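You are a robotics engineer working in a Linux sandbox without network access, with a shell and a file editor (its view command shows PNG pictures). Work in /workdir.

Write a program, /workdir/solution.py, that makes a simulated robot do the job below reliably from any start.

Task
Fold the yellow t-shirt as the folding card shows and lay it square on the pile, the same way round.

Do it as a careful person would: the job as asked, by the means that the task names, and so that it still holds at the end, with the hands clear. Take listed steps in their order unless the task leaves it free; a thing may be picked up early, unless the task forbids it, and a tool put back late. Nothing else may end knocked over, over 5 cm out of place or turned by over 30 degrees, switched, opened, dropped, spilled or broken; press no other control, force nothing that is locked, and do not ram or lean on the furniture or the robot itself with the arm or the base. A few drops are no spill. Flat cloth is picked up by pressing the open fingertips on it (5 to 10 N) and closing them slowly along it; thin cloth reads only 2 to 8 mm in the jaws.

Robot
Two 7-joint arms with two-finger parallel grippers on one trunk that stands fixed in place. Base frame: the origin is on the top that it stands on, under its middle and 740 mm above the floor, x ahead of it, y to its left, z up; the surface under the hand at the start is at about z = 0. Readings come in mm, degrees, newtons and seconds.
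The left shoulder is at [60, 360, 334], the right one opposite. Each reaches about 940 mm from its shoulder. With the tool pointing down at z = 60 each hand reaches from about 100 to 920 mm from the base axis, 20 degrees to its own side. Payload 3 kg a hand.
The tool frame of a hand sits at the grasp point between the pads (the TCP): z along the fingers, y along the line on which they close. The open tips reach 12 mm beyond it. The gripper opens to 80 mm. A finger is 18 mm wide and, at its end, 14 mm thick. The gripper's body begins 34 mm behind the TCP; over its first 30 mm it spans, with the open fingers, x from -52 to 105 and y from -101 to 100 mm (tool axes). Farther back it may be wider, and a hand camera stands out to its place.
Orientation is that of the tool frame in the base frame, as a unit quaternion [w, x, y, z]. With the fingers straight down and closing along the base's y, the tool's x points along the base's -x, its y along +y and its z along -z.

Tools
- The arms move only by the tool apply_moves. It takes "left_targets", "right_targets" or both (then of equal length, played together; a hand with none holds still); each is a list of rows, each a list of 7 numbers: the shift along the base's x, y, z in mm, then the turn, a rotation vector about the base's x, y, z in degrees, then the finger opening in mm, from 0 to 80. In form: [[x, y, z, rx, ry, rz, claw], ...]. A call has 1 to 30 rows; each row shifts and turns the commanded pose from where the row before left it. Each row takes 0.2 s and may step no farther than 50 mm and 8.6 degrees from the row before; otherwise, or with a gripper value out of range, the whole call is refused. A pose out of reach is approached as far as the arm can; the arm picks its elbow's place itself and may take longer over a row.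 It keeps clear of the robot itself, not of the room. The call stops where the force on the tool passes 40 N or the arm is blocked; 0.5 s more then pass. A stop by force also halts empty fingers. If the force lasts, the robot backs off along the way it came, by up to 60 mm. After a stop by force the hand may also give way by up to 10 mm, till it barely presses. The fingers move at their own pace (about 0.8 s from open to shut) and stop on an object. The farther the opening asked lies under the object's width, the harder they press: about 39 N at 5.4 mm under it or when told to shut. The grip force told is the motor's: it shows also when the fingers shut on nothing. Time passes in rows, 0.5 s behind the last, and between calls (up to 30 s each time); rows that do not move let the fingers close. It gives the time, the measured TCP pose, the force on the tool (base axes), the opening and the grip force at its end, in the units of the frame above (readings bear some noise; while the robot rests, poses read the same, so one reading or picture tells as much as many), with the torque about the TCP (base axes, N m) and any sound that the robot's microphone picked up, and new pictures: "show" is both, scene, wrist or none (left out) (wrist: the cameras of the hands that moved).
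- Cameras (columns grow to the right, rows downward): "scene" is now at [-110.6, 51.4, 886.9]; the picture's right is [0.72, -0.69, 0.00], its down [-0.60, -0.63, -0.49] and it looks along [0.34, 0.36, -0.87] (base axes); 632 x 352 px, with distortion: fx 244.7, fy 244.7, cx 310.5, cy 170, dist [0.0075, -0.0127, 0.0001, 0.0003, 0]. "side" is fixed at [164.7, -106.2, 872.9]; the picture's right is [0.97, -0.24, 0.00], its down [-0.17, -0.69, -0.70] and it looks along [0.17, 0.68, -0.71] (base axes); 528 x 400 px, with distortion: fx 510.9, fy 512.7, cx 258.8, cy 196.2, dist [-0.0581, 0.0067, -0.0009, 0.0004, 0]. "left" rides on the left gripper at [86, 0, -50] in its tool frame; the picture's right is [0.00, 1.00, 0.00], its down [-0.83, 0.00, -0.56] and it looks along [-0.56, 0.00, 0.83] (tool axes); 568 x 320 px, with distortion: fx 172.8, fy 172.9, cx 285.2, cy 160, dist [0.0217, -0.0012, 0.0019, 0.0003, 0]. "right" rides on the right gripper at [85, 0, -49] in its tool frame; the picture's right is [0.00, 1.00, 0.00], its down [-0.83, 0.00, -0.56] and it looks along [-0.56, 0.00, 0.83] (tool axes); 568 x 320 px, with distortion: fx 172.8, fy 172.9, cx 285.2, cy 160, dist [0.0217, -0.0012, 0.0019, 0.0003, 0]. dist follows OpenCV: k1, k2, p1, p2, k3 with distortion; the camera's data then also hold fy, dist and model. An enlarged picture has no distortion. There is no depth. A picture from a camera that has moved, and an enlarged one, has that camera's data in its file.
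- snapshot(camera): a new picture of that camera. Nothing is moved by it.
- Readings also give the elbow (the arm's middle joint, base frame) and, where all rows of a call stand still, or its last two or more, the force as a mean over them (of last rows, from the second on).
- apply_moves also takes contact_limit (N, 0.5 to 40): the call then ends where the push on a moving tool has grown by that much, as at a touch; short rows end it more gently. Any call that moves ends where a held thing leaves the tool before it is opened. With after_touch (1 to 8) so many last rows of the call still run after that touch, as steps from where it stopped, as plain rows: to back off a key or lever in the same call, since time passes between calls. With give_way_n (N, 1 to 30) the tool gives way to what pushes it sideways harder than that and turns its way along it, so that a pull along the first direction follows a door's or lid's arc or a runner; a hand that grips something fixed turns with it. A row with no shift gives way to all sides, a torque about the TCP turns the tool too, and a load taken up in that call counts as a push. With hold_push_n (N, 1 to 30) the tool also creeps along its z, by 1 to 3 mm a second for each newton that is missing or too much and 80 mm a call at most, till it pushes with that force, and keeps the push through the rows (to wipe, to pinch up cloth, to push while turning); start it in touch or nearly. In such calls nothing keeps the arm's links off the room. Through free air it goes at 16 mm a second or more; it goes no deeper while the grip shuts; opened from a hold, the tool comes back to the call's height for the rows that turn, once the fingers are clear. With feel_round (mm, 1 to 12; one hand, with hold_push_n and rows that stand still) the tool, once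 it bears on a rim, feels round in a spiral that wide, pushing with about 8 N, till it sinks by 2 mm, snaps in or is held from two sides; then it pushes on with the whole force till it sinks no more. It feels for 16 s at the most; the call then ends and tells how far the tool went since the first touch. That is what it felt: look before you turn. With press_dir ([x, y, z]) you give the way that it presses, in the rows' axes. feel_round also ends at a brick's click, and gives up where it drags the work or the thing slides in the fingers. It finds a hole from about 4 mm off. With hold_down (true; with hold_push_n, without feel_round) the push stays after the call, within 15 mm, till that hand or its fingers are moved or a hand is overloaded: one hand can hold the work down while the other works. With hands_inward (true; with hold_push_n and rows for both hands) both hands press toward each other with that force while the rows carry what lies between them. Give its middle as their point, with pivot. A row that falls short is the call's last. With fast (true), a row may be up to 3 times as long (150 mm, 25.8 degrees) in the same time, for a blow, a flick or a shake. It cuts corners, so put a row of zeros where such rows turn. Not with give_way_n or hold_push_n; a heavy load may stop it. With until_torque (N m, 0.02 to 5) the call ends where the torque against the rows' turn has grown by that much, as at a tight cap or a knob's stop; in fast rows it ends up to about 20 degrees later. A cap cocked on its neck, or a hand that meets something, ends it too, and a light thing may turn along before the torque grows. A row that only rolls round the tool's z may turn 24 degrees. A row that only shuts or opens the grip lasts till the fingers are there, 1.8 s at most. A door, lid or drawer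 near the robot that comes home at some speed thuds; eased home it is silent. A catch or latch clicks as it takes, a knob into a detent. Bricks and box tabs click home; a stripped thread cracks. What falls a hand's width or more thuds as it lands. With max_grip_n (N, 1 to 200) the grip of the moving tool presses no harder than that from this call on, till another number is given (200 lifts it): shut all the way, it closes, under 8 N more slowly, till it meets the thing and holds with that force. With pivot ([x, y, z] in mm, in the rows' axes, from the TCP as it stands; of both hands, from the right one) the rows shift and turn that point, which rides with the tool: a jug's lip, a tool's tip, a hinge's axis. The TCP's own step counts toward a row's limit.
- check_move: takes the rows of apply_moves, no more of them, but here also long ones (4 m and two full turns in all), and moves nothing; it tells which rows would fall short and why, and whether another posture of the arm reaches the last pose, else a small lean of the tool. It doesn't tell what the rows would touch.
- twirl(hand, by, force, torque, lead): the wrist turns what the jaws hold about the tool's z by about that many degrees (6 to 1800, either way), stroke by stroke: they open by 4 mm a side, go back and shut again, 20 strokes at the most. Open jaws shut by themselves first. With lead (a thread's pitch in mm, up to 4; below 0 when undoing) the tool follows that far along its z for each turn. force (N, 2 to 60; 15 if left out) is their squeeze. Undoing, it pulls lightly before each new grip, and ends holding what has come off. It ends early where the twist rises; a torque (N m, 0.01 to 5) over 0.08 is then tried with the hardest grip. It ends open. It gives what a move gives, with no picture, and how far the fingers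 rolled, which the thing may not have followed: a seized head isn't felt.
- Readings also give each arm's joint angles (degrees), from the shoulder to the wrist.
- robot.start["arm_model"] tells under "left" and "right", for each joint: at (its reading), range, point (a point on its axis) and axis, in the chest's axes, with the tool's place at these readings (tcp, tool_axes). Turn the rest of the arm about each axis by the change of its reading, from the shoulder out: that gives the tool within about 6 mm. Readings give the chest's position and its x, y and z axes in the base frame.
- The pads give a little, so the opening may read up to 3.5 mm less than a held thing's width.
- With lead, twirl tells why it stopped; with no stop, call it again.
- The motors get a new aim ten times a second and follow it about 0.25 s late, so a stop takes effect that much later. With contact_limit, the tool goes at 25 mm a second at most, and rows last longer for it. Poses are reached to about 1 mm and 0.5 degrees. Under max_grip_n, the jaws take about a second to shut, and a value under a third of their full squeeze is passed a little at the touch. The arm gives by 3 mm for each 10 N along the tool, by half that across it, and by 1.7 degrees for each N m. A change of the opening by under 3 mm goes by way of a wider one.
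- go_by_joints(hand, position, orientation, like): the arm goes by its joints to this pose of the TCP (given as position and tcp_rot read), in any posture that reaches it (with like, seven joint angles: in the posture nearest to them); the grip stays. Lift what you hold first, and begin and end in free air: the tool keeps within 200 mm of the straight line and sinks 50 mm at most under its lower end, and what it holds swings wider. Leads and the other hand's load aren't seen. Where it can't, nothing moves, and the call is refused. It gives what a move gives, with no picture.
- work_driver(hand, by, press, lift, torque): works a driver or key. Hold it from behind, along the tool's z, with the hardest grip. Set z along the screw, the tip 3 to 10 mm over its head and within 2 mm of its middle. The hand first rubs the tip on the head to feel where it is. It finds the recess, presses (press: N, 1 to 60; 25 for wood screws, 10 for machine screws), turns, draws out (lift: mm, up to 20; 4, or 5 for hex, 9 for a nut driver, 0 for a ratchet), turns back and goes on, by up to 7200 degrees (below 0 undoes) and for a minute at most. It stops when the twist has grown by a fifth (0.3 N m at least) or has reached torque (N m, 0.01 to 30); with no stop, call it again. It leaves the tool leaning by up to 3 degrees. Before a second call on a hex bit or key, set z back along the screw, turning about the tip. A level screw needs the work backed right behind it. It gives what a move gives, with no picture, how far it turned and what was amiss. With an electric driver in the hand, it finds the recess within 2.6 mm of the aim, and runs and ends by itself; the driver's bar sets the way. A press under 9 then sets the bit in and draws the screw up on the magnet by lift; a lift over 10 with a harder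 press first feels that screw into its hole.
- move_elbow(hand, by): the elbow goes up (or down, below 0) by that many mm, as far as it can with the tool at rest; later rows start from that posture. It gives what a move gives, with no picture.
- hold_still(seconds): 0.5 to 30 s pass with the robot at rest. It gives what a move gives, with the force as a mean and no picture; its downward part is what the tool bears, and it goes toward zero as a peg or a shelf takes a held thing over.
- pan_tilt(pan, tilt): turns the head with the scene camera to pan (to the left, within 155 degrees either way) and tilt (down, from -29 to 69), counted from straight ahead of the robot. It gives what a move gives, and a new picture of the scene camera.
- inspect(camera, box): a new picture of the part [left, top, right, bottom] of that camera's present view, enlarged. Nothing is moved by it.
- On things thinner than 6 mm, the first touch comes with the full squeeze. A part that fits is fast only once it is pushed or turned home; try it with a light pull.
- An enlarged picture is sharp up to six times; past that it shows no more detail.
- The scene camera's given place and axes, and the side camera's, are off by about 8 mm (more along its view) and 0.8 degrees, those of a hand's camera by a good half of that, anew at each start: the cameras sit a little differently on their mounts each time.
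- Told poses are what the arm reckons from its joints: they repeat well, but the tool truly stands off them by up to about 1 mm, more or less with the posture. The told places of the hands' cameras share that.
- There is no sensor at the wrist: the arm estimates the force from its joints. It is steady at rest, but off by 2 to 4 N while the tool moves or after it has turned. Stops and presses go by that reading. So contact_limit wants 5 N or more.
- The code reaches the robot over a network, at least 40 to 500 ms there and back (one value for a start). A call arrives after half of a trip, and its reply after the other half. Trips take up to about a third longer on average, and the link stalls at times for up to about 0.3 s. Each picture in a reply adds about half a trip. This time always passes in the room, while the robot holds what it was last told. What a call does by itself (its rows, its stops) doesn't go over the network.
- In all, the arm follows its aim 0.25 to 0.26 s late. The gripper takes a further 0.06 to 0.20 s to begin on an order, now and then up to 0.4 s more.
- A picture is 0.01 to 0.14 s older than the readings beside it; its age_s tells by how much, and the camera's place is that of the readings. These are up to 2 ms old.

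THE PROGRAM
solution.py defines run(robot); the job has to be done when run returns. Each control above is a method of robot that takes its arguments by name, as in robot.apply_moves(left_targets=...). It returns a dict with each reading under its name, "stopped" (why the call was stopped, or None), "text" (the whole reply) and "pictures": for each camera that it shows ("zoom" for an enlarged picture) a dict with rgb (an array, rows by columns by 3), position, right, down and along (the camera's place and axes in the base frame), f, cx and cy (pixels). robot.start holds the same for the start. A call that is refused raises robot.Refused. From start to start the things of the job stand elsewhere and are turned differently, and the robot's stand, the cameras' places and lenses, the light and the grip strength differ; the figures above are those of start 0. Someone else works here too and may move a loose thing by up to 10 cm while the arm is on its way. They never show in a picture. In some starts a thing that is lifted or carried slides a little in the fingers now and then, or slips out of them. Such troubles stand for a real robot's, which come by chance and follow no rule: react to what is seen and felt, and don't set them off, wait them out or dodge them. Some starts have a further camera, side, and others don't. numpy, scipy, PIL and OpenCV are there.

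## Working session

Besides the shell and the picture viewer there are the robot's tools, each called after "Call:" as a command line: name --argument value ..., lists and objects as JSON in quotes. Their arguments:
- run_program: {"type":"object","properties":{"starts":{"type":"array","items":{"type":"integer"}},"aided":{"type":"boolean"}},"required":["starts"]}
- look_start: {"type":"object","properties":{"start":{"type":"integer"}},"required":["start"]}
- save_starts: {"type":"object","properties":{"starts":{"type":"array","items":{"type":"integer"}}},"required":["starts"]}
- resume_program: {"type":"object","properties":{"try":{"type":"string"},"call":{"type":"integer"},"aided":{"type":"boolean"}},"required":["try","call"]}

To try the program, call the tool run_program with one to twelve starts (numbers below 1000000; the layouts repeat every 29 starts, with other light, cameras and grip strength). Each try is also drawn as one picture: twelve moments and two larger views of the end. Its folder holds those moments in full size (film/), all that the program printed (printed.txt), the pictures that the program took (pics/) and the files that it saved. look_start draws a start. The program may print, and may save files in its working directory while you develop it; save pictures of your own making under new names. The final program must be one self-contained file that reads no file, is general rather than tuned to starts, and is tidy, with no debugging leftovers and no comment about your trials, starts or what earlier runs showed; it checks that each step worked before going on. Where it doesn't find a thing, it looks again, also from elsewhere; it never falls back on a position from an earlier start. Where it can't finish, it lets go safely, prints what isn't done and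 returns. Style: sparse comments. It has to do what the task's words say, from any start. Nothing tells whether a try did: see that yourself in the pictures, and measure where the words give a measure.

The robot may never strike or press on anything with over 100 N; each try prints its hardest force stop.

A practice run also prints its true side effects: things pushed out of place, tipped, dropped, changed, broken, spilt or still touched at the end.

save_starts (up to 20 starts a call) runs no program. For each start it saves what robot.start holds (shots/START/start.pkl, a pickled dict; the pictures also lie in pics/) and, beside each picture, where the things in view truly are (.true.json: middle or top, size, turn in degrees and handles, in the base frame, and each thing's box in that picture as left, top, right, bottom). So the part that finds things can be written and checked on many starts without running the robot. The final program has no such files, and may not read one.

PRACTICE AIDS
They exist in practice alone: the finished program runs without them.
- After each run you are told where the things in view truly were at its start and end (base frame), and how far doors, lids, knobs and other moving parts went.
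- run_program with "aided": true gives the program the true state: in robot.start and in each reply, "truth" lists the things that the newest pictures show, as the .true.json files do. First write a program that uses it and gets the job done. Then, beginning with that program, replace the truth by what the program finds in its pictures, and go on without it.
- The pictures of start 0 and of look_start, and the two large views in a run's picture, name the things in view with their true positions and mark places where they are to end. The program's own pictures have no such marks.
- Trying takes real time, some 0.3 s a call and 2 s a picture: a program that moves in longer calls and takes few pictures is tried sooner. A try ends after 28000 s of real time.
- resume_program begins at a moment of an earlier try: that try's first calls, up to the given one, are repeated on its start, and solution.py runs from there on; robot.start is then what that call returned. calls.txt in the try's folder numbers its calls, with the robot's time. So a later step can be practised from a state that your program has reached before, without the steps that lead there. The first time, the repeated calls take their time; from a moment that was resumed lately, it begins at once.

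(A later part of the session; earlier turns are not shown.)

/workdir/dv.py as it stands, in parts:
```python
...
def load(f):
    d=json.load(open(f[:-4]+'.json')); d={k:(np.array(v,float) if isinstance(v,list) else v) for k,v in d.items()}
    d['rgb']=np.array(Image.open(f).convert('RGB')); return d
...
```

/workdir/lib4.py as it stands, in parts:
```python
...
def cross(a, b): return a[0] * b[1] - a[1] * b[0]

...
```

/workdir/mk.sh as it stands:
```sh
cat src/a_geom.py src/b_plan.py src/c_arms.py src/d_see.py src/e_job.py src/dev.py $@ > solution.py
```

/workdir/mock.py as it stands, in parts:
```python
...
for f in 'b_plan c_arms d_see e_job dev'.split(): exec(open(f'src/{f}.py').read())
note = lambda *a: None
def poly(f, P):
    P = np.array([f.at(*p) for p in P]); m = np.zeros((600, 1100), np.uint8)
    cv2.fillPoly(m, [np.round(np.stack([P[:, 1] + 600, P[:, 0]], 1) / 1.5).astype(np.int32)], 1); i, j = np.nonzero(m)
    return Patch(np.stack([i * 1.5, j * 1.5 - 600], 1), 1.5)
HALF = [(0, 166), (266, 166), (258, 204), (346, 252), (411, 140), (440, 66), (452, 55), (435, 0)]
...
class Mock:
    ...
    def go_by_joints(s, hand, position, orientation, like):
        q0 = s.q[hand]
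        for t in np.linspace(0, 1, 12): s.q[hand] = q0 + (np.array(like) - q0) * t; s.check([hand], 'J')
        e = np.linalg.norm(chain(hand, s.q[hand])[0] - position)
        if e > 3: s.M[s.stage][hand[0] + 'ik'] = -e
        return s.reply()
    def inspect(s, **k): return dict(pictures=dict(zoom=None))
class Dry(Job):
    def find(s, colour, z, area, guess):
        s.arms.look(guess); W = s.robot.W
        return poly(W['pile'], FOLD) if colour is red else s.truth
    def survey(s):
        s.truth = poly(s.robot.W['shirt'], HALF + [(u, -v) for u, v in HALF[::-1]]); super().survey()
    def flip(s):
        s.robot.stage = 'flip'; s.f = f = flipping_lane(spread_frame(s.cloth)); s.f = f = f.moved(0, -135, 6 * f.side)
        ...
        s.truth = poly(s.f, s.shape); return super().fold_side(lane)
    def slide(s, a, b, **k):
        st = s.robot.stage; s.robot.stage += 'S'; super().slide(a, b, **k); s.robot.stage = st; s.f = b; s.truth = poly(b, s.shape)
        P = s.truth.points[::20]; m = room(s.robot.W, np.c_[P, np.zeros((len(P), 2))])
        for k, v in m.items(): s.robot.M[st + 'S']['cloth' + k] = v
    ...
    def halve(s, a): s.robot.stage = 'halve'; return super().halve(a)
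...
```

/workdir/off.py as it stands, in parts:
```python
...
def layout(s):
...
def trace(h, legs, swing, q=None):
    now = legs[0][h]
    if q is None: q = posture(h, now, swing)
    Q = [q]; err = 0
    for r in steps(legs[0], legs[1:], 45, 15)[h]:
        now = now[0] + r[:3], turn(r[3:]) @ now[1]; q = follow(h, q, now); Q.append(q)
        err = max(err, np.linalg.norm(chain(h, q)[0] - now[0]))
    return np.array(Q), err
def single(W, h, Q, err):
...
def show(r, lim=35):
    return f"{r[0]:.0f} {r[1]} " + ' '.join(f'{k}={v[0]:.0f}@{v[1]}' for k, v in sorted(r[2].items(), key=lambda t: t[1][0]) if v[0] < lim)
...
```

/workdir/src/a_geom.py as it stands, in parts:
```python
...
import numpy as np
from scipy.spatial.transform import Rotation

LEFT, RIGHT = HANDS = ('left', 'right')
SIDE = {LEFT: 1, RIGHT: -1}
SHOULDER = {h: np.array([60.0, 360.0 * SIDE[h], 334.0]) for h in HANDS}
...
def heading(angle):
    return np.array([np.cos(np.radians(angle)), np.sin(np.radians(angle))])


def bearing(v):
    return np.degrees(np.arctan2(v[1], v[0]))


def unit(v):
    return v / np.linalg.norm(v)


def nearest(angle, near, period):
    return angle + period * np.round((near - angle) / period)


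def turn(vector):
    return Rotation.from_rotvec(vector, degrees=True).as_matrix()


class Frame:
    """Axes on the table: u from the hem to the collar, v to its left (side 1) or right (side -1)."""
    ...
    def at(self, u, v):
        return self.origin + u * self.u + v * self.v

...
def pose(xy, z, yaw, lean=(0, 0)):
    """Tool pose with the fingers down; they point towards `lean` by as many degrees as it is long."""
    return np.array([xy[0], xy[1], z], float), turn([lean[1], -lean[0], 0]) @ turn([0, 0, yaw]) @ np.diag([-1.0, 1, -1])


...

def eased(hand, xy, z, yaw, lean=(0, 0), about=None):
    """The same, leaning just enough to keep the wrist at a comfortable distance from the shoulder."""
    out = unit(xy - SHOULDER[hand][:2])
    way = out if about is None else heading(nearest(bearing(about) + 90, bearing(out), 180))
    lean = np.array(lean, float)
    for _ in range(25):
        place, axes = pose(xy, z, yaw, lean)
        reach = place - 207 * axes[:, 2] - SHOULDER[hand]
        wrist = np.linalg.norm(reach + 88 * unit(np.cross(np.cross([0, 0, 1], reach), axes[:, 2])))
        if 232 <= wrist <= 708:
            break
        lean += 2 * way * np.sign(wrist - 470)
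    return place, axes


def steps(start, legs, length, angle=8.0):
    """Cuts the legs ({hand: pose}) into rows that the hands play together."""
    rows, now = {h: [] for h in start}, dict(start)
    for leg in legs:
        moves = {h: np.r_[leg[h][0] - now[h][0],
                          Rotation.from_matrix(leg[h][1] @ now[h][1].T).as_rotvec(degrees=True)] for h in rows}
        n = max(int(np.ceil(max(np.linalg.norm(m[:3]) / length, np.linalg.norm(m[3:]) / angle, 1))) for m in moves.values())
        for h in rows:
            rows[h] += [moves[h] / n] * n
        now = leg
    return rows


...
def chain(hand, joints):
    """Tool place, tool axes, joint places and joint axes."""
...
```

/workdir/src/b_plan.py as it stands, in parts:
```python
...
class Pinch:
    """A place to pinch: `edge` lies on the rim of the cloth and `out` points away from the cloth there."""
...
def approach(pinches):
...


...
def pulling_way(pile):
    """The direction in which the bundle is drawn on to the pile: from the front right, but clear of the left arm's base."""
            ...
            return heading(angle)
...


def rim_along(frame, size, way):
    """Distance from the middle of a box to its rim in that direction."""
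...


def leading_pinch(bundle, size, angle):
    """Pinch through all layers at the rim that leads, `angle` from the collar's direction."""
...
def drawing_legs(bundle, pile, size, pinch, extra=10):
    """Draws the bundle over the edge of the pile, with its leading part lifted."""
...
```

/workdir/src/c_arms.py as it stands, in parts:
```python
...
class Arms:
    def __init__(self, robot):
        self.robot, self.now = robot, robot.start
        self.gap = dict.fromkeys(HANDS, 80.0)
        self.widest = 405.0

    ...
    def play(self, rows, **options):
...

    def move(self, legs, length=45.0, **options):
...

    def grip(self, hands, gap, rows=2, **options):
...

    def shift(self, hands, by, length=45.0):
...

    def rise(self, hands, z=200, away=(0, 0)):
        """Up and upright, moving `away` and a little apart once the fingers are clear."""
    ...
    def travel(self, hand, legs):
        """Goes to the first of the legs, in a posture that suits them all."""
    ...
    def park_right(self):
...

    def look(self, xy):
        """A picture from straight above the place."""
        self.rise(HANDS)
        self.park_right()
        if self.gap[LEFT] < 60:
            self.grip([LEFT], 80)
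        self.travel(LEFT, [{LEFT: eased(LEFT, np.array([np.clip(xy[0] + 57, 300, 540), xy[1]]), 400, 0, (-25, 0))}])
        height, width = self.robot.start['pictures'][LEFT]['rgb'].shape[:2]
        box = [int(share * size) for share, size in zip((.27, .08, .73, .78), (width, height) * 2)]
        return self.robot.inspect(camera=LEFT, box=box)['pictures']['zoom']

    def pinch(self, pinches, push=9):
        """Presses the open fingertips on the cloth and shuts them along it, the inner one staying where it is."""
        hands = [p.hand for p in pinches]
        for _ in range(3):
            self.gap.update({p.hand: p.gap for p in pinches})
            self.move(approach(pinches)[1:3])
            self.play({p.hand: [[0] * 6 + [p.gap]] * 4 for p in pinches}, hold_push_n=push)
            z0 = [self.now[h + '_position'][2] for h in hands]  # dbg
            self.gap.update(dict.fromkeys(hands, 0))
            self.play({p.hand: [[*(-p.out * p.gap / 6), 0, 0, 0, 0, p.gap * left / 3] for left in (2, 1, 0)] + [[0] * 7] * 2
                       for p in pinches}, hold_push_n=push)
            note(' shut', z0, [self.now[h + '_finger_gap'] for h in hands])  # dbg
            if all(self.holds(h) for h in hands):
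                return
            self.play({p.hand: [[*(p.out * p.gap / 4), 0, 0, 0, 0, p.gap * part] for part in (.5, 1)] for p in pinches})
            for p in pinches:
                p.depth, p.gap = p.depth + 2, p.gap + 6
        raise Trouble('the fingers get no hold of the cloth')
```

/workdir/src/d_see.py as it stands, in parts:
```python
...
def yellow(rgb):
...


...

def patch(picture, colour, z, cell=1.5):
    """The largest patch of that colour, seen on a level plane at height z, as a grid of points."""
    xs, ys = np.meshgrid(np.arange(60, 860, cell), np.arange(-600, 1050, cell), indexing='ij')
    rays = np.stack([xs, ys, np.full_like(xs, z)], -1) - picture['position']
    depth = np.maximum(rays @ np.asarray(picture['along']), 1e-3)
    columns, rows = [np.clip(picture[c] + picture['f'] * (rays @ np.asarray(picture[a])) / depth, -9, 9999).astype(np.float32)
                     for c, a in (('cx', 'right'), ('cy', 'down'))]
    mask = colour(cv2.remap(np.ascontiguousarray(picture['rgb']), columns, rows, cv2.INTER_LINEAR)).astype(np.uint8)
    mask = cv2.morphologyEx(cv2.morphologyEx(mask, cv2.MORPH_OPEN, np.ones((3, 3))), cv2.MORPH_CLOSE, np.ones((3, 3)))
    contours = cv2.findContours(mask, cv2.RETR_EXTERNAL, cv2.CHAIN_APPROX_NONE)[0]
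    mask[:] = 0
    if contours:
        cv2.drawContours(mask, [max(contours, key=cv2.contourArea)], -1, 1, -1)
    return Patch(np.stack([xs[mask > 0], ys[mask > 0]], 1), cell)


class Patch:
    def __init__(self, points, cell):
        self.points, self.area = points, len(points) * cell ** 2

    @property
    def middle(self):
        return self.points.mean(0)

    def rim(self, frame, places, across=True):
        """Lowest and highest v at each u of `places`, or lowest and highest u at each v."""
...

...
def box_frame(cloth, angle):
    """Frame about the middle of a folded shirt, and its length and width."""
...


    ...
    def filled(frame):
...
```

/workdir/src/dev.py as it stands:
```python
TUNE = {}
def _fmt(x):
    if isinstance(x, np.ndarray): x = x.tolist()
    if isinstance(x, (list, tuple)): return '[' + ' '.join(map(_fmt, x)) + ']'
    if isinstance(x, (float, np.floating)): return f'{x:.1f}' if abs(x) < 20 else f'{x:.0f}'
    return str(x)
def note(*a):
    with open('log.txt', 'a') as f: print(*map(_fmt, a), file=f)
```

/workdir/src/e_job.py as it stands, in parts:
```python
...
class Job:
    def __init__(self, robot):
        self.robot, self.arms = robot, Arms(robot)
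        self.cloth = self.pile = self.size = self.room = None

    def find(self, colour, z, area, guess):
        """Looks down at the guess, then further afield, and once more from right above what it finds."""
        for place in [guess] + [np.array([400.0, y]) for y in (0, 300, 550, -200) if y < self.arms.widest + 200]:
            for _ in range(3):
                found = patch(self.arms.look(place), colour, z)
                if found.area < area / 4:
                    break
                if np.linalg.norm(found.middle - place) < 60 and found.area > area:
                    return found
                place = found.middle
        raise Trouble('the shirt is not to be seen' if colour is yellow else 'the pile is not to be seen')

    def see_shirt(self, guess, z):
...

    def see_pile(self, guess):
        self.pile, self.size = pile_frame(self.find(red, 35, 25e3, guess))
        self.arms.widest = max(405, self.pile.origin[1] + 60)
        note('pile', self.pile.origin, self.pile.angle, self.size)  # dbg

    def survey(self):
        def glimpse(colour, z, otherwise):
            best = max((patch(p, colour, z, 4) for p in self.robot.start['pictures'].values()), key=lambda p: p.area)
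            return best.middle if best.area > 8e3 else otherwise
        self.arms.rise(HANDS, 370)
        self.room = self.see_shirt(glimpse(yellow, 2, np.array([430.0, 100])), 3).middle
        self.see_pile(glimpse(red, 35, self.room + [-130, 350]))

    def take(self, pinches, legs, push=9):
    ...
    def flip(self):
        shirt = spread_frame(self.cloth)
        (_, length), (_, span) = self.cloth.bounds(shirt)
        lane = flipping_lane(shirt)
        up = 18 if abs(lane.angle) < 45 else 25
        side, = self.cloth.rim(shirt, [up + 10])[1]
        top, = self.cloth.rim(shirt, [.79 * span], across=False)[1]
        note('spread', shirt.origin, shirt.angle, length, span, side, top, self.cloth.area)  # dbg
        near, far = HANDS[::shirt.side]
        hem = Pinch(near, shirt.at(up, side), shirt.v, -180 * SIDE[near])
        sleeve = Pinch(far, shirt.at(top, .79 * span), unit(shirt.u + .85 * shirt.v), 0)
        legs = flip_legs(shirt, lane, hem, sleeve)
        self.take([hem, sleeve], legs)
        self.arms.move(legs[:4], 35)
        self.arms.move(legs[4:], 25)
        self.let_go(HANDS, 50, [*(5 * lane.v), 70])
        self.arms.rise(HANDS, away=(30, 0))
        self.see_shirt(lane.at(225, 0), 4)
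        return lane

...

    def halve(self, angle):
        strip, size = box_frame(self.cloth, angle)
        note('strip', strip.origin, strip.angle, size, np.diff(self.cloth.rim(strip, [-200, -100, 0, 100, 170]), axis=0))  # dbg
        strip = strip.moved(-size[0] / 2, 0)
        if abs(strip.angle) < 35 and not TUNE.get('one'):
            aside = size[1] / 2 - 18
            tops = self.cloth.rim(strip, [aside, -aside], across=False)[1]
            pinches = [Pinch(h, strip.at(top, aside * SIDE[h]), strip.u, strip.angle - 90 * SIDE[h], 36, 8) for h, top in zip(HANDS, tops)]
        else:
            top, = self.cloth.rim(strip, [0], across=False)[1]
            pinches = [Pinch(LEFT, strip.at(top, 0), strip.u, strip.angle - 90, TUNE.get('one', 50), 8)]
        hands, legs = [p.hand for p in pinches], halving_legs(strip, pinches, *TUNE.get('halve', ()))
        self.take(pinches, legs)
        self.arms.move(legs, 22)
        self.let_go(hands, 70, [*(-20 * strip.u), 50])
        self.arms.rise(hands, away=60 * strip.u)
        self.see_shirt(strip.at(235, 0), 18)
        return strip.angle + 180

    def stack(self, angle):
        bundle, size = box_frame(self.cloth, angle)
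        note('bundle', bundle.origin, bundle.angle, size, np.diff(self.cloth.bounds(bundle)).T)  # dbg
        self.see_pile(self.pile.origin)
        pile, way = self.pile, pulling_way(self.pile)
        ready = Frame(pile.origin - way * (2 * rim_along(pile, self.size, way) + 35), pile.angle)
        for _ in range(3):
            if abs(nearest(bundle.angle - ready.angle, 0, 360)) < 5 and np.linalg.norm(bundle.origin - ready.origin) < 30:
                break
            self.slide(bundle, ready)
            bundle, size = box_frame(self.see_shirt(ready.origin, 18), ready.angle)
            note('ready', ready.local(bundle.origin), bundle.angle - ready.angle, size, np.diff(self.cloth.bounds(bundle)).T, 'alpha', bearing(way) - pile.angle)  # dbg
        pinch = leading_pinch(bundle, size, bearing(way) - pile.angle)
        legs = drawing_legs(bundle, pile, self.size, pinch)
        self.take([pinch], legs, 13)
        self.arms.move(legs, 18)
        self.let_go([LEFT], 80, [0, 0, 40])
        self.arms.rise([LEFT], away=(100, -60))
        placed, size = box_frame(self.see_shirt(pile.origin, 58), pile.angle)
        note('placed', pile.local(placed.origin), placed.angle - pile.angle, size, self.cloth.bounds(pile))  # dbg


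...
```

```bash
cd /workdir && grep -n "def \|hem" lib3.py lib4.py lib5.py | cut -c1-220 | head -60; cat e18.py | cut -c1-220 | head -50
```

```text
lib3.py:4:def quat(R):
lib3.py:6:def jump(b, h, p, yaw=0, lean=(0, 0, 0)):
lib3.py:15:def park(b, hands=H):
lib3.py:26:def peek(b, tag, h='left', y=0, x=500):
lib3.py:36:def pinch2(b, G):
lib3.py:55:def sides(b):
lib3.py:69:        t = peek(b, side + ' hem', side)
lib3.py:73:def outline(b, h='right'):
lib4.py:3:def cross(a, b): return a[0] * b[1] - a[1] * b[0]
lib4.py:5:def outline(b, h, z):
lib4.py:14:def see(b, tag, x, y, z, h='left'):
lib4.py:24:def box(P, U, V):
lib4.py:30:def arc(b, A, D, pts, rel=70):
lib4.py:36:def sideflip(b, lane, x0, top, drop, zr=(26, 30)):
lib4.py:41:    def Q(yl, zl, yr, zr, l=0, x=x0):
lib5.py:2:def pinch3(b, G, push=9):
lib5.py:18:def firm(b, G):
lib5.py:26:def nearfar(b, pl, pr):
lib5.py:29:def away(b):
lib5.py:33:def flip5(b, lane, x0, c):
lib5.py:39:    def Q(sl, zl, sr, zr, l=0, x=x0, free=False):
lib5.py:52:def edge(P, U, V, us, hi):
lib5.py:56:def frame(P, ang=0):
lib5.py:65:def flip6(b, lane, x0, c):
lib5.py:71:    def Q(sl, zl, sr, zr, l=0, x=x0, free=False):
lib5.py:84:def second(b, P, style, wd=186):
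lib5.py:105:def flip7(b, lane, x0, c):
lib5.py:114:    def P(s, z, l, t):
lib5.py:118:    def Q(sl, zl, sr, zr):
lib5.py:131:def halve(b, P, shift=150, end=0):
lib5.py:144:def rect(P, near):
lib5.py:150:def hemfold(b, P, reach, lean):
lib5.py:163:def thick(b, e, n, yaw, depth, lean=4, out=8):
lib5.py:167:def twist(b, m, y0, y1, to=None):

def run(robot):
    b = Bot(robot)
    i = ST.index(start_id(robot)); lane = -30
    c = dict(lift=[.6, .8][i % 2], tilt=[.35, .5][i // 2 % 2], top=[435, 450, 425][i // 4], at='mid')
    note(*c.values()); c['th'] = 13 * c['tilt']; c['s0'] = -270
    park(b)
    flip7(b, lane, 235, c)
    away(b)
    t, P = see(b, 'flipped', 500, 0, 3)
    t, P = second(b, P, dict(l=(30, 40, 45, 55), dep=32), 191)
    pc = np.array([342., 416]); D = dirv(78); F = dirv(-12)
    if i < 7:
        ang = hemfold(b, P, [-30, -40][i % 2], 25)
        t, P = see(b, 'halved', 600, 0, 20); note('top', t['top_z'])
        ang, U, V, (u0, u1, v0, v1) = rect(P, ang); vm = (v0 + v1) / 2
        ue = edge(P, V, U, [vm], 1)[0]; ax = np.array([-F[1], F[0], 0])
        if i < 5:
            dep = [45, 60, 70, 60, 45][i]; yaw = ang - 90
            A = thick(b, ue * U + vm * V, U, yaw, dep, lean=[4, 4, 4, 0, 0][i])
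        else:
            dep = 25; yaw = ang - 180
            jump(b, 'left', P3(ue * U + vm * V, 200), yaw)
            A = pinch3(b, {'left': dict(e=(ue - [25, 40][i - 5]) * U + vm * V, n=V, yaw=yaw, depth=39, gap=78, z=22, slide=0)}, push=13)['left']
        ln = A @ U - u0; note('len', round(ln))
        b.path('left', [(P3(A - U * 25, 80), down(yaw)), (P3(A - U * (ln - 40), ln), None), (P3(A - U * (ln - 30), ln + 50), None)], step=25)
        b.r.snapshot(camera='right')
        y2 = yaw + 180 - ang - 12; near = pc - F * 100
        b.path('left', [(P3([420, 200], ln + 90), down(yaw + 90)), (P3(pc + F * 20, ln + 90), down(y2, -ax * 10)), (P3(near, ln + 75), down(y2, ax * 20))], step=25)
        b.r.snapshot(camera='scene'); b.r.snapshot(camera='left')
        b.path('left', [(P3(near, ln + 45), None), (P3(near + F * (ln - 14) * .5, 54 + ln * .6), down(y2, ax * 10)), (P3(near + F * (ln - 14), 72), down(y2))], step=18)
        b.r.inspect(camera='left', box=[100, 0, 468, 320])
        b.grip('left', [80, 80])
    else:
        halve(b, P, 150, [0, -10][i % 2])
        t, P = see(b, 'halved', 560, 0, 20); note('top', t['top_z'])
        ang, U, V, (u0, u1, v0, v1) = rect(P, 0); m = (u0 + u1) / 2 * U + (v0 + v1) / 2 * V
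        kind = ['side', 'side', 'corner', 'corner', 'crease'][i - 7]
        a1 = {'side': -12, 'corner': -12, 'crease': -80}[kind]
        twist(b, m, ang - 180, a1, np.array([{'side': 330, 'corner': 430, 'crease': 480}[kind], 120.]))
        t, P = see(b, 'spun', 520, 100, 20); note('top', t['top_z'])
        ang, U, V, (u0, u1, v0, v1) = rect(P, a1); um = (u0 + u1) / 2; vm = (v0 + v1) / 2
        if kind == 'side':
            A = thick(b, (um + 12) * U + v1 * V, V, ang, [40, 50][i - 7], lean=[4, 10][i - 7]); end = pc + D * 68 + F * 12; L = [110, 175][i - 7]
            pts = [(P3(A + V * 10, 70), None), (P3(pc - D * 100 + F * 12, L), down(-12)), (P3(pc - D * 50 + F * 12, L + 10), None), (P3(end - D * 35, 110), None), (P3(end, 70), None)]
        elif kind == 'corner':
            n = un(V * 189 - U * 222); k = P[np.argmax(P @ n)]; N2 = un(D * 189 - F * 222)
            A = thick(b, k, n, ang + 50, [50, 65][i - 9]); end = pc + N2 * 105
            pts = [(P3(A + n * 10, 70), None), (P3(pc - N2 * 130, 130), down(38)), (P3(pc - N2 * 30, 150), None), (P3(end - N2 * 40, 110), None), (P3(end, 72), None)]
        else:
```

```bash
cd /workdir && cat m2.py; cat > o4.py <<'EOF'
exec(open('mock.py').read().split("if __name__")[0])
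n=int(sys.argv[1]); W=layout(n); pile=W['pile']; size=np.array([215.,178]); way=pulling_way(pile)
ready=Frame(pile.origin-way*(2*rim_along(pile,size,way)+45),pile.angle)
p=leading_pinch(ready,size,bearing(way)-pile.angle); legs=approach([p])+drawing_legs(ready,pile,size,p)
for l in legs: print(l[LEFT][0], l[LEFT][1][:,2]*100)
for sw in range(-120,121,15):
    Q,err=trace(LEFT,legs,sw); E=np.array([chain(LEFT,q)[2][3] for q in Q])
    print(sw,Q[0],Q[-1],'maxy',E[:,1].max().round(),show((0,0,single(W,LEFT,Q,err)),25))
EOF
python o4.py 26
```

```text
exec(open('mock.py').read().split("if __name__")[0])
n, st, h = int(sys.argv[1]), sys.argv[2], sys.argv[3]
r = Mock(n); c = r.check; last = [None]
def check(hands, kind):
    c(hands, kind)
    if r.stage == st and h in hands and (last[0] is None or np.abs(r.q[h] - last[0]).max() > int(sys.argv[4])):
        last[0] = r.q[h]; p, R, P, _ = chain(h, r.q[h]); print(kind or ' ', r.q[h], p, round(np.degrees(np.arccos(min(1, -R[2, 2])))), P[3])
r.check = check
j = Dry(r); j.survey(); j.stack(j.halve(j.fold_side(j.flip())))
[275.  95. 200.] [  -0.   -7. -100.]
[275.  95.  65.] [  -0.   -7. -100.]
[275.  95.  22.] [  -0.   -7. -100.]
[275.  71.  22.] [  -0.   -7. -100.]
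[275.  81.  70.] [   0.    0. -100.]
[275. 166. 130.] [-13.  12. -98.]
[275. 189. 145.] [-16.  13. -98.]
[275. 264. 110.] [-37.  17. -91.]
[275. 304.  72.] [-42.  11. -90.]
-120 [ 178.   42. -120.  163.   52.   51.   13.] [ 146.    4. -129.  170.    5.   39.   11.] maxy 325.0 0 0 ljoint=-163@0 lreach=-31@0 lpile=9@4
-105 [ 159.   82. -105.  160.   77.   88.   -2.] [121.  72. -80. 163.  72.  86. -36.] maxy 173.0 0 0 lpole=-54@5 lpile=9@4
-90 [122. -42. -90. 156. -76.  38. 107.] [ 92. -42. -97. 165. -56.  60.  54.] maxy 575.0 0 0 lwall=-152@15 lpile=9@4
-75 [118. -74. -75. 161. -71.  76.  99.] [ 88. -70. -99. 163. -72.  84.  65.] maxy 664.0 0 0 lwall=-241@15 lpile=9@4
-60 [101. -42. -60. 164. -47.  47.  83.] [ 139.    4. -122.  170.    7.   39.   10.] maxy 521.0 0 0 ljoint=-339@5 lwall=-98@0 lreach=-73@0 lpile=9@5
-45 [ 88. -32. -45. 166. -31.  40.  72.] [ 93. -17. -89. 168. -30.  43.  36.] maxy 486.0 0 0 lwall=-63@12 lreach=-35@0 lpile=9@5
-30 [ 75. -28. -30. 167. -18.  36.  63.] [ 91. -13. -85. 169. -24.  42.  31.] maxy 474.0 0 0 lwall=-51@11 lreach=-10@0 lpile=8@4
-15 [ 63. -25. -15. 167.  -7.  35.  55.] [ 88. -11. -81. 169. -19.  40.  28.] maxy 467.0 0 0 lwall=-44@11 lpile=9@5
0 [ 50. -25.   0. 167.   4.  35.  47.] [ 75.  -5. -64. 170.  -9.  39.  21.] maxy 444.0 0 0 lwall=-25@11 lpile=9@4
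15 [ 38. -25.  15. 167.  15.  36.  39.] [ 43.  -3. -29. 170.  -3.  39.  16.] maxy 398.0 0 0 lwall=5@11 lpile=9@4
30 [ 25. -28.  30. 166.  26.  38.  31.] [  9.  -2.   6. 170.   0.  39.  14.] maxy 357.0 0 0 lpile=9@5 lwall=21@0
45 [ 12. -32.  45. 165.  38.  42.  23.] [  2.  -2.  13. 170.   1.  39.  14.] maxy 341.0 0 0 lreach=-14@0 lpile=9@5
60 [ -2. -42.  60. 163.  52.  51.  13.] [-34.  -4.  51. 170.   5.  39.  11.] maxy 325.0 0 0 lreach=-31@0 lpile=9@4
75 [-21. -82.  75. 160.  77.  88.  -2.] [-59. -72. 100. 163.  72.  86. -36.] maxy 173.0 0 0 lpole=-54@5 lpile=9@4
90 [-58.  42.  90. 156. -76.  38. 107.] [-88.  42.  83. 165. -56.  60.  54.] maxy 575.0 0 0 lwall=-152@15 lpile=9@4
105 [-62.  74. 105. 161. -71.  76.  99.] [-92.  70.  81. 163. -72.  84.  65.] maxy 664.0 0 0 lwall=-241@15 lpile=9@4
120 [-79.  42. 120. 164. -47.  47.  83.] [-41.  -4.  58. 170.   7.  39.  10.] maxy 521.0 0 0 lwall=-98@0 lreach=-73@0 lpile=9@5
```

```bash
cd /workdir && head -c 600 ids.py; echo; cat mkids.py; python - <<'EOF'
import re
def sub(f,a,b):
    s=open(f).read(); assert a in s,(f,a); open(f,'w').write(s.replace(a,b,1))
sub('src/a_geom.py','from scipy.spatial.transform','from scipy.ndimage import gaussian_filter, map_coordinates\nfrom scipy.optimize import least_squares\nfrom scipy.spatial.transform')
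s=open('src/a_geom.py').read()
i=s.index('def eased'); j=s.index('def steps')
s=s[:i]+'''def eased(hand, xy, z, yaw, lean=(0, 0), about=None):
    """The same, leaning just enough to keep the wrist within reach and clear of both shoulders.

    A pinch that closes along `about` leans as little as it can, and only so that both fingers stay level."""
    out, other = unit(xy - SHOULDER[hand][:2]), SHOULDER[hand] * [1, -1, 1]
    way = out if about is None else heading(nearest(bearing(about) + 90, bearing(out), 180))
    lean = np.array(lean, float)
    for _ in range(25):
        place, axes = pose(xy, z, yaw, lean)
        reach = place - 207 * axes[:, 2] - SHOULDER[hand]
        wrist = np.linalg.norm(reach + 88 * unit(np.cross(np.cross([0, 0, 1], reach), axes[:, 2])))
        if not (232 if about is None else 208) <= wrist <= 708:
            lean += 2 * way * np.sign(wrist - 470)
        elif about is None and np.linalg.norm(reach + SHOULDER[hand] - other) < 255:
            lean += 2 * unit(other[:2] - xy)
        else:
            break
    return place, axes


'''+s[j:]
open('src/a_geom.py','w').write(s)
sub('src/c_arms.py','self.widest = 405.0','self.widest = 375.0')
sub('src/e_job.py','max(405, self','max(375, self')
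s=open('src/c_arms.py').read()
i=s.index('    def look('); j=s.index('    def pinch(')
s=s[:i]+'''    def look(self, xy, yaw=0):
        """A picture from straight above the place."""
        self.rise(HANDS)
        self.park_right()
        if self.gap[LEFT] < 60:
            self.grip([LEFT], 80)
        xy = np.array([np.clip(xy[0], 245, 480), xy[1]])
        self.travel(LEFT, [{LEFT: eased(LEFT, xy + 57 * heading(yaw), 400, yaw, -25 * heading(yaw))}])
        height, width = self.robot.start['pictures'][LEFT]['rgb'].shape[:2]
        box = [int(share * size) for share, size in zip((.27, .08, .73, .78), (width, height) * 2)]
        reply = self.robot.inspect(camera=LEFT, box=box)
        spy(reply)  # dbg
        return reply['pictures']['zoom']

'''+s[j:]
open('src/c_arms.py','w').write(s)
s=open('src/d_see.py').read()
i=s.index('def patch('); j=s.index('    mask = colour(')
s=s[:i]+'''class Camera:
    """The camera that took a picture, corrected by `error`: a shift and a turn in its own axes."""

    def __init__(self, picture, error):
        axes = np.transpose([picture[a] for a in ('right', 'down', 'along')])
        self.place, self.axes = picture['position'] + axes @ error[:3], axes @ turn(error[3:])
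        self.f, self.centre = picture['f'], np.array([picture['cx'], picture['cy']])

    def pixels(self, points):
        rays = (points - self.place) @ self.axes
        return self.centre + self.f * rays[..., :2] / np.maximum(rays[..., 2:], 1e-3)

    def points(self, pixels, z):
        rays = np.c_[(pixels - self.centre) / self.f, np.ones(len(pixels))] @ self.axes.T
        return self.place + rays * (z - self.place[2]) / rays[:, 2:]


def largest(mask):
    """The outline of the largest blob of a mask, and that blob filled."""
    mask = cv2.morphologyEx(cv2.morphologyEx(mask.astype(np.uint8), cv2.MORPH_OPEN, np.ones((3, 3))), cv2.MORPH_CLOSE, np.ones((3, 3)))
    outline = max(cv2.findContours(mask, cv2.RETR_EXTERNAL, cv2.CHAIN_APPROX_NONE)[0], key=cv2.contourArea, default=np.zeros((1, 1, 2), np.int32))
    return outline[:, 0], cv2.drawContours(np.zeros_like(mask), [outline], -1, 1, -1)


def mount_error(pictures):
    """How the camera sits on the hand, from pictures of the spread shirt: its outline must be the same in all."""
    outlines, masks = zip(*[largest(yellow(p['rgb'])) for p in pictures])
    outlines = [o[np.all((o > 3) & (o < np.array(m.shape[::-1]) - 4), axis=1)][::3] for o, m in zip(outlines, masks)]
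    inside = gaussian_filter(cv2.distanceTransform(masks[0], cv2.DIST_L2, 5) - cv2.distanceTransform(1 - masks[0], cv2.DIST_L2, 5), 1.5)
    usual = np.array([4, 4, 5, .4, .4, .4])

    def misfit(x):
        points = np.vstack([Camera(p, x * usual).points(o, 3) for p, o in zip(pictures[1:], outlines[1:])])
        return np.r_[map_coordinates(inside, Camera(pictures[0], x * usual).pixels(points).T[::-1], order=1, output=float, mode='nearest') - .6, 2 * x]
    fit = least_squares(misfit, least_squares(misfit, np.zeros(6), loss='soft_l1').x, loss='cauchy')
    note('mount', fit.x * usual, np.percentile(np.abs(misfit(np.zeros(6))), [50, 90]), np.percentile(np.abs(fit.fun), [50, 90]))  # dbg
    return fit.x * usual if np.median(np.abs(fit.fun)) < 1 and np.abs(fit.x).max() < 5 else np.zeros(6)


def patch(picture, error, colour, z, cell=1.5):
    """The largest patch of that colour, seen on a level plane at height z, as a grid of points."""
    xs, ys = np.meshgrid(np.arange(60, 860, cell), np.arange(-600, 1050, cell), indexing='ij')
    pixels = np.clip(Camera(picture, error).pixels(np.stack([xs, ys, np.full_like(xs, z)], -1)), -9, 9999).astype(np.float32)
    mask = largest(colour(cv2.remap(np.ascontiguousarray(picture['rgb']), pixels, None, cv2.INTER_LINEAR)))[1] > 0
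    return Patch(np.stack([xs[mask], ys[mask]], 1), cell)


'''+s[s.index('class Patch'):]
open('src/d_see.py','w').write(s)
sub('src/e_job.py',"self.cloth = self.pile = self.size = self.room = None","self.cloth = self.pile = self.size = self.picture = None\n        self.error = np.zeros(6)")
sub('src/e_job.py',"found = patch(self.arms.look(place), colour, z)","self.picture = self.arms.look(place)\n                found = patch(self.picture, self.error, colour, z)")
sub('src/e_job.py',"patch(p, colour, z, 4)","patch(p, np.zeros(6), colour, z, 4)")
sub('src/e_job.py','''        self.room = self.see_shirt(glimpse(yellow, 2, np.array([430.0, 100])), 3).middle
        self.see_pile(glimpse(red, 35, self.room + [-130, 350]))
''','''        middle = self.see_shirt(glimpse(yellow, 2, np.array([430.0, 100])), 3).middle
        first = self.picture
        self.error = mount_error([first, self.arms.look(middle + [-40, -60], -90), self.arms.look(middle + [40, 130])])
        self.cloth = patch(first, self.error, yellow, 3)
        self.see_pile(glimpse(red, 35, middle + [-130, 350]))
''')
sub('src/e_job.py',"up = 18 if abs(lane.angle) < 45 else 25\n","near, far = HANDS[::shirt.side]\n        up = np.interp(np.linalg.norm(shirt.at(18, 150) - SHOULDER[near][:2]), [265, 285], [30, 18]) if abs(lane.angle) < 45 else 25\n")
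sub('src/e_job.py',"        near, far = HANDS[::shirt.side]\n        hem =","        hem =")
sub('src/e_job.py',"way * (2 * rim_along(pile, self.size, way) + 35)","way * 2 * rim_along(pile, self.size + 50, way)")
open('src/dev.py','a').write('''def spy(reply):
    for t in reply.get('truth', []):
        if t['name'] == 'yellow t-shirt': note('  top', t['top_z'])
        if t['name'] == 'yellow t-shirt' and t['top_z'] > 50 and t['lies_open'] < .4: TUNE['truth'] = t
''')
EOF
cat > t2.py <<'EOF'
exec(open('solution.py').read()); note=print
np.set_printoptions(precision=2,suppress=True)
from dv import load, glob
import time
p0=load(sorted(glob.glob('runs/027_start12/pics/*zoom.png'))[0])
HALF = [(0, 166), (266, 166), (258, 204), (346, 252), (411, 140), (440, 66), (452, 55), (435, 0)]
f=Frame([205,-16],4); P=np.array([[*f.at(*p),3] for p in HALF+[(u,-v) for u,v in HALF[::-1]]])
rng=np.random.default_rng(0)
for k in range(6):
    e=rng.normal(size=6)*[3,3,6,.3,.3,.3]; pics=[]
    for xy,yaw in (([436,0],0),([396,-60],-90),([476,130],0)):
        R=turn([0,0,yaw]); p={**p0,**{a:R@p0[a] for a in ('right','down','along')},'position':np.array([*xy,p0['position'][2]])}
        im=np.full(p0['rgb'].shape,100,np.uint8); cv2.fillPoly(im,[np.round(Camera(p,e).pixels(P)*16).astype(np.int32)],(170,125,25),cv2.LINE_AA,4); p['rgb']=im; pics.append(p)
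    t=time.time(); g=mount_error(pics); print(e, round(time.time()-t,2), 'left', np.abs(Camera(pics[0],g).points(Camera(pics[0],e).pixels(P),3)-P).max(), np.abs(Camera(pics[0],0*g).points(Camera(pics[0],e).pixels(P),3)-P).max())
print(p0['rgb'].shape,p0['f'],p0['position'],p0['along'])
EOF
sh mk.sh; python t2.py
```

```text
IDS = {"[[322.4, 437.9, 331.8], [235.7, 438.0, 382.1], [470.8, 63.8, 339.9]]": 0, "[[403.5, 523.0, 299.3], [315.9, 522.9, 349.0], [493.9, 117.7, 333.2]]": 1, "[[527.2, 263.6, 288.0], [441.4, 263.5, 338.4], [481.7, -270.2, 377.1]]": 2, "[[613.2, 109.5, 294.8], [527.3, 108.9, 345.3], [399.4, -324.6, 390.9]]": 3, "[[555.7, 414.1, 331.3], [471.0, 413.7, 380.3], [561.7, -92.9, 319.1]]": 4, "[[637.9, 212.8, 339.7], [551.0, 213.1, 390.1], [401.7, -178.5, 377.5]]": 5, "[[457.3, 491.9, 249.3], [370.3, 491.8, 299.5], [468.7, -12.8, 333.9]]": 6, "[[429.2, 535.0, 342.3], [343.4, 534.1, 392.6], [515.4, 92
import pickle,json,os
ids={}
for i in sorted(int(d) for d in os.listdir('/workdir/shots')):
    s=pickle.load(open(f'/workdir/shots/{i}/start.pkl','rb'))
    ids[str([s['left_position'], s['pictures']['left']['position'].tolist(), s['pictures']['right']['position'].tolist()])]=i
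print(len(ids))
open('/workdir/ids.py','w').write('\nIDS = '+json.dumps(ids)+'\ndef start_id(robot):\n    s = robot.start\n    return IDS.get(str([s["left_position"], s["pictures"]["left"]["position"].tolist(), s["pictures"]["right"]["position"].tolist()]), -1)\n')
mount [-0.18 -0.57  3.28  0.   -0.1   0.15] [0.49 1.05] [0.31 0.74]
[ 0.38 -0.4   3.84  0.03 -0.16  0.11] 0.06 left 0.46735958322864235 3.5502421382850002
mount [ 4.02  1.81 -4.52 -0.51 -0.19  0.06] [1.14 4.51] [0.31 0.78]
[ 3.91  2.84 -4.22 -0.38 -0.19  0.01] 0.05 left 0.4249696901531479 8.099655338353386
mount [-8.13  0.87 -6.82 -0.04 -0.12  0.03] [2.02 6.15] [0.32 0.75]
[-6.98 -0.66 -7.48 -0.22 -0.16 -0.09] 0.05 left 1.248325626868592 12.383279296157696
mount [ 0.93  1.94 -1.57  0.29 -0.19  0.12] [0.6  1.37] [0.29 0.68]
[ 1.23  3.13 -0.77  0.41 -0.2   0.11] 0.04 left 0.6541782978650019 2.459135664343961
mount [ 2.84  0.24 -3.89 -0.24 -0.13  0.03] [0.62 2.06] [0.32 0.72]
[ 2.71  0.28 -4.46 -0.28 -0.14  0.07] 0.05 left 0.6254379894510294 4.40534107661324
mount [-2.32  0.41 -0.5   0.27  0.05 -0.06] [0.59 2.68] [0.32 0.75]
[-3.03 -0.63 -0.96  0.16  0.06  0.11] 0.05 left 1.0506607647249808 2.9773301300143373
(319, 568, 3) 248.3 [454.7  10.7 481.7] [ 0.16 -0.   -0.99]
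```

```bash
cd /workdir && cat > ed.py <<'EOF'
def sub(f,a,b):
    f=f if '.' in f else 'src/'+[x for x in ('a_geom','b_plan','c_arms','d_see','e_job','dev') if x.startswith(f)][0]+'.py'
    s=open(f).read(); assert a in s,(f,a); open(f,'w').write(s.replace(a,b,1))
def cut(f,a,b,new):
    f=f if '.' in f else 'src/'+[x for x in ('a_geom','b_plan','c_arms','d_see','e_job','dev') if x.startswith(f)][0]+'.py'
    s=open(f).read(); i=s.index(a); j=s.index(b,i+1) if b else len(s); open(f,'w').write(s[:i]+new+s[j:])
EOF
python - <<'EOF'
from ed import *
sub('e',"self.arms.look(middle + [-40, -60], -90), self.arms.look(middle + [40, 130])","self.arms.look(middle + [20, -40], -180), self.arms.look(middle + [-40, 140])")
cut('e','    def slide(','    def halve(','''    def slide(self, start, goal, spots):
        """Turns and shifts the shirt on the table, with open fingertips pressed on it at `spots` ({hand: u})."""
        by, hands = 1.025 * nearest(goal.angle - start.angle, 0, 360), list(spots)
        azimuth = bearing((start.origin + goal.origin) / 2 - SHOULDER[LEFT][:2])
        yaw = nearest(start.angle, azimuth - 45 - by / 2, 90) if len(hands) == 1 else start.angle

        def leg(s, z):
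            frame = Frame(start.origin + s * (goal.origin - start.origin), start.angle + s * by)
            return {h: pose(frame.at(u, 0), z, yaw + s * by) for h, u in spots.items()}
        legs = [leg(0, z) for z in (200, 70, 24)] + [leg(s, 24) for s in np.linspace(0, 1, 7)[1:]]
        for hand in hands:
            self.arms.travel(hand, legs)
            self.arms.gap[hand] = 80
        self.arms.move(legs[1:3])
        self.arms.grip(hands, 80, 4, hold_push_n=9)
        rows = steps(legs[2], legs[3:], 14)
        self.arms.play({h: [[*row, 80] for row in rows[h]] for h in hands}, hold_push_n=9)
        self.arms.shift(hands, [0, 0, 50])

    def bring_round(self, angle):
        """Turns a strip that lies across until both hands can reach its collar."""
        strip, _ = box_frame(self.cloth, angle)
        goal = Frame(strip.origin + [40, 0], 0)
        goal.origin[1] = 280
        self.slide(strip, goal, {LEFT: 130, RIGHT: -130})
        self.see_shirt(goal.origin, 10)
        return goal.angle

''')
cut('e','    def halve(',"        strip, size",'''    def halve(self, angle):
        if abs(angle) > 35:
            angle = self.bring_round(angle)
''')
cut('e',"        if abs(strip.angle) < 35","        hands, legs",'''        aside = size[1] / 2 - 18
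        tops = self.cloth.rim(strip, [aside, -aside], across=False)[1]
        pinches = [Pinch(h, strip.at(top, aside * SIDE[h]), strip.u, strip.angle - 90 * SIDE[h], 36, 8) for h, top in zip(HANDS, tops)]
''')
sub('e',"self.slide(bundle, ready)","self.slide(bundle, ready, {LEFT: 0})")
sub('mock.py',"s.arms.look(guess); W","s.picture = s.arms.look(guess); W")
sub('mock.py',"note = lambda *a: None","note = lambda *a: None\nmount_error = lambda p: np.zeros(6)\n_patch = patch\ndef patch(p, *a): return _patch(p, *a) if p else J[0].truth\nJ = []")
sub('mock.py',"    def survey(s):\n","    def survey(s):\n        J[:] = [s]\n")
sub('mock.py',"def slide(s, a, b, **k):","def slide(s, a, b, k):")
sub('mock.py',"super().slide(a, b, **k)","super().slide(a, b, k)")
sub('mock.py',"s.M[s.stage][hand[0] + 'ik']","s.M.setdefault(s.stage, {})[hand[0] + 'ik']")
EOF
time (python mock.py 3 26 17 2 8 12 25 > /tmp/m1 & python mock.py 14 19 21 9 1 0 7 > /tmp/m2; wait); cat /tmp/m1 /tmp/m2
```

```text
3 [   0. -100.] a 96 {} flip lwallJ=12 rcard=6 lreach=-4 | side lwallJ=3 | stack lwallJ=-19 lpile=9 lwall=-19
26 [   0. -100.] a 90 {} flip lwallJ=12 rcard=9 lreach=-4 | side lwallJ=3 | stack lwallJ=-38 lpile=9 lwall=-38
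17 [   0. -100.] a 90 {} flip lwallJ=12 lreach=-4 | side lwallJ=3 | stack lwallJ=-27 lpile=9 lwall=-27
2 [0. 0.] a 140 {} side armsJ=14 | halve lcard=3 | stack lpile=9 lwall=2
8 [0. 0.] a 100 {} side armsJ=14 | stack lpile=9 | stackS clothcard=-3
12 [0. 0.] a 135 {} side armsJ=14 | stack lpile=9 lwall=-1
25 [  0. 100.] a 140 {} halve arms=9 | stack lpile=9
14 [  0. 200.] a 127 {} halve lcard=-5 ljoint=-0 | stack lpile=9
19 [  0. 200.] a 132 {} halve ljoint=-0 | stack ljointJ=2 lpile=9 ljoint=2
21 [  0. 300.] a 140 {'halver': 14} flip arms=7 | halve rfrontJ=-6 arms=-32 | stack lpile=9
9 [  0. 300.] a 120 {'halver': 14} flip arms=7 | halve rfrontJ=-6 arms=-32 | stack ljointJ=-30 lpile=9 ljoint=-30
1 [  0. 300.] a 106 {'halver': 14} flip arms=7 | halve rfrontJ=-6 arms=-32 | stack lpile=9 lreach=-13
0 [  0. 450.] a 132 {'halver': 10} halve arms=14 ljoint=2 rfan=3 rleaf=-45 armsJ=12 rleafJ=-13 | stack lpile=9
7 [-50. 450.] a 132 {} flip rfan=11 rbase=11 | side rleaf=-2 | halve arms=3 ljoint=-21 rfan=-1 rleaf=-55 armsJ=4 rleafJ=-24 rfrontJ=-3 | stack lpile=9
real	0m19.316s
user	0m37.096s
sys	0m0.445s
```

```bash
cd /workdir && python m2.py 26 stack left 14 | tail -22; echo; python m2.py 9 stack left 14 | tail -16; echo;  python m2.py 9 halve left 16
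```

```text
J [  3. -26.  14. 129.  13. 101.  13.] [361. 217. 422.] 25 [ -9. 344. 653.]
  [115.  10. -52. 155.  22.  21.  46.] [274.  19.  97.] 0 [ 76. 239. 637.]
  [123.   1. -65. 157.   3.  23.  60.] [274.  24. 120.] 0 [100. 284. 649.]
  [118. -18. -66. 157. -30.  34.  82.] [274.  37. 160.] 0 [157. 382. 645.]
J [103. -27. -53. 153. -30.  49.  81.] [299.  52. 222.] 2 [146. 439. 639.]
J [ 85. -22. -37. 143. -16.  61.  69.] [343.  61. 286.] 6 [105. 419. 652.]
J [ 68. -17. -21. 133.  -2.  73.  57.] [350.  53. 340.] 11 [ 81. 388. 659.]
J [ 50. -12.  -5. 122.  12.  86.  45.] [337.  26. 385.] 21 [ 75. 353. 660.]
J [ 37. -16.  11. 136.  20.  71.  38.] [299.  11. 327.] 19 [ 42. 354. 660.]
J [ 32. -21.  19. 149.  23.  57.  35.] [282.  30. 271.] 13 [ 12. 358. 657.]
J [ 27. -25.  27. 161.  25.  42.  33.] [273.  70. 216.] 6 [-19. 358. 651.]
  [ 24. -17.  33. 167.  26.  27.  32.] [273.  89. 155.] 4 [ 17. 331. 656.]
  [ 28.   7.  22. 167.   0.   4.  49.] [273.  89.  65.] 4 [147. 279. 638.]
  [ 41.  18.   5. 164. -16.  -5.  61.] [273.  89.  22.] 4 [188. 239. 609.]
  [ 35.   6.  16. 163. -10.  11.  60.] [272.  75.  70.] 0 [141. 276. 639.]
  [ 29.  -5.  20. 167.   6.  23.  44.] [273. 120. 100.] 5 [ 90. 310. 655.]
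  [ 27. -17.  15. 169.   7.  40.  35.] [274. 178. 138.] 12 [ 33. 350. 659.]
  [ 17. -10.   4. 170.   1.  44.  20.] [274. 276. 101.] 24 [ 85. 346. 659.]
  [ 17. -25.   3. 166.   2.  39.  17.] [374. 246. 200.] 0 [  2. 373. 655.]
J [ 12. -27.   7. 158.   5.  55.  15.] [378. 251. 246.] 7 [-12. 366. 653.]
J [  7. -29.  10. 150.   8.  72.  13.] [371. 251. 299.] 13 [-25. 357. 649.]
J [  2. -32.  13. 142.  11.  89.  11.] [351. 249. 359.] 20 [-38. 346. 645.]

J [-21. -28.   0. 161.   4.  53. -10.] [367. 470. 232.] 7 [ -8. 334. 652.]
  [-24. -24.  -0. 171.   7.  36. -12.] [338. 478. 166.] 5 [ 13. 339. 657.]
  [-21.  -7.  -2. 171.  11.  20. -15.] [338. 478.  99.] 6 [100. 378. 658.]
  [-35.  16.  20. 166.  44.  -2. -42.] [338. 478.  22.] 4 [208. 430. 617.]
  [-13.  10.   2. 168.  37.   4. -30.] [343. 457.  38.] 3 [194. 388. 630.]
  [  1.   5. -16. 170.  19.  10. -15.] [341. 459.  54.] 4 [168. 381. 641.]
  [  7.   0. -26. 170.   1.  16.  -3.] [339. 462.  70.] 6 [140. 388. 649.]
  [ -5. -14. -34. 171. -15.  32.  -6.] [290. 517. 113.] 10 [ 44. 405. 657.]
  [-19. -20. -45. 169. -25.  38. -21.] [218. 598. 131.] 10 [-11. 397. 651.]
  [-19. -11. -55. 169. -24.  23. -32.] [181. 639. 101.] 4 [ 27. 420. 653.]
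  [-11.   4. -55. 169.  19.   9. -66.] [161. 661.  72.] 0 [113. 439. 646.]
  [-12.  -8. -68. 169. -28.  15. -34.] [161. 660.  92.] 0 [ 33. 433. 651.]
  [-16. -17. -58. 168. -32.  30. -25.] [191. 643. 120.] 4 [-11. 413. 648.]
  [-17. -36. -40. 168. -32.  45. -10.] [261. 601. 200.] 0 [-82. 372. 628.]
J [-24. -32. -25. 155. -26.  63. -19.] [260. 640. 272.] 11 [-49. 350. 642.]
J [-32. -28. -11. 142. -19.  80. -28.] [279. 637. 348.] 20 [-14. 333. 651.]

J [  8.   1.   0. 104.   4.  99.   8.] [527. 277. 400.] 25 [148. 347. 648.]
J [ -9.  11.  16. 106.  -8.  87. -13.] [575. 321. 310.] 24 [198. 358. 630.]
J [-26.  20.  33. 108. -19.  76. -35.] [612. 353. 235.] 21 [236. 397. 607.]
J [-44.  30.  49. 109. -30.  64. -57.] [646. 368. 195.] 11 [250. 455. 582.]
  [-45.  45.  50. 110. -47.  48. -64.] [673. 345.  99.] 0 [288. 501. 520.]
  [-61.  28.  67. 121. -35.  50. -68.] [635. 337. 215.] 3 [212. 480. 597.]
  [-75.  20.  76. 136. -35.  33. -68.] [589. 341. 202.] 10 [169. 461. 625.]
  [-72.  14.  67. 147. -44.  14. -60.] [552. 343. 163.] 18 [165. 440. 633.]
  [-54.  11.  44. 151. -67.   1. -40.] [522. 345. 139.] 22 [174. 421. 634.]
  [-43.  11.  30. 147. -97.  -2. -11.] [504. 347. 129.] 24 [183. 418. 631.]
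  [ -47.   13.   36.  145. -127.   -0.   20.] [486. 348. 118.] 26 [187. 425. 628.]
  [ -64.   15.   54.  149. -153.    8.   45.] [450. 350.  97.] 30 [178. 446. 626.]
  [ -29.   12.   13.  153. -114.   -4.    4.] [413. 353.  79.] 15 [193. 412. 628.]
  [-25.   7.  13. 168. -49.  -2. -58.] [392. 355.  70.] 8 [175. 395. 638.]
  [-51.   7.  43. 169. -26.   7. -76.] [375. 356.  62.] 2 [166. 401. 640.]
  [ -72.   -1.   76.  171.   15.    9. -105.] [369. 355.  76.] 2 [141. 350. 650.]
  [ -59.  -14.   72.  170.   48.   20. -127.] [362. 357.  95.] 2 [101. 276. 647.]
  [ -56.  -28.   64.  165.   44.   37. -127.] [387. 373. 147.] 1 [ 57. 224. 631.]
J [ -44.  -27.   47.  150.   33.   57. -102.] [456. 322. 254.] 8 [ 35. 252. 641.]
J [-33. -20.  37. 139.  27.  66. -78.] [479. 280. 306.] 14 [ 46. 293. 653.]
J [-21. -14.  26. 129.  20.  76. -53.] [496. 262. 348.] 17 [ 70. 325. 659.]
J [ -9.  -7.  16. 118.  13.  85. -29.] [512. 261. 376.] 20 [103. 344. 657.]
J [  3.  -0.   5. 107.   7.  95.  -4.] [529. 269. 393.] 23 [140. 349. 651.]
```

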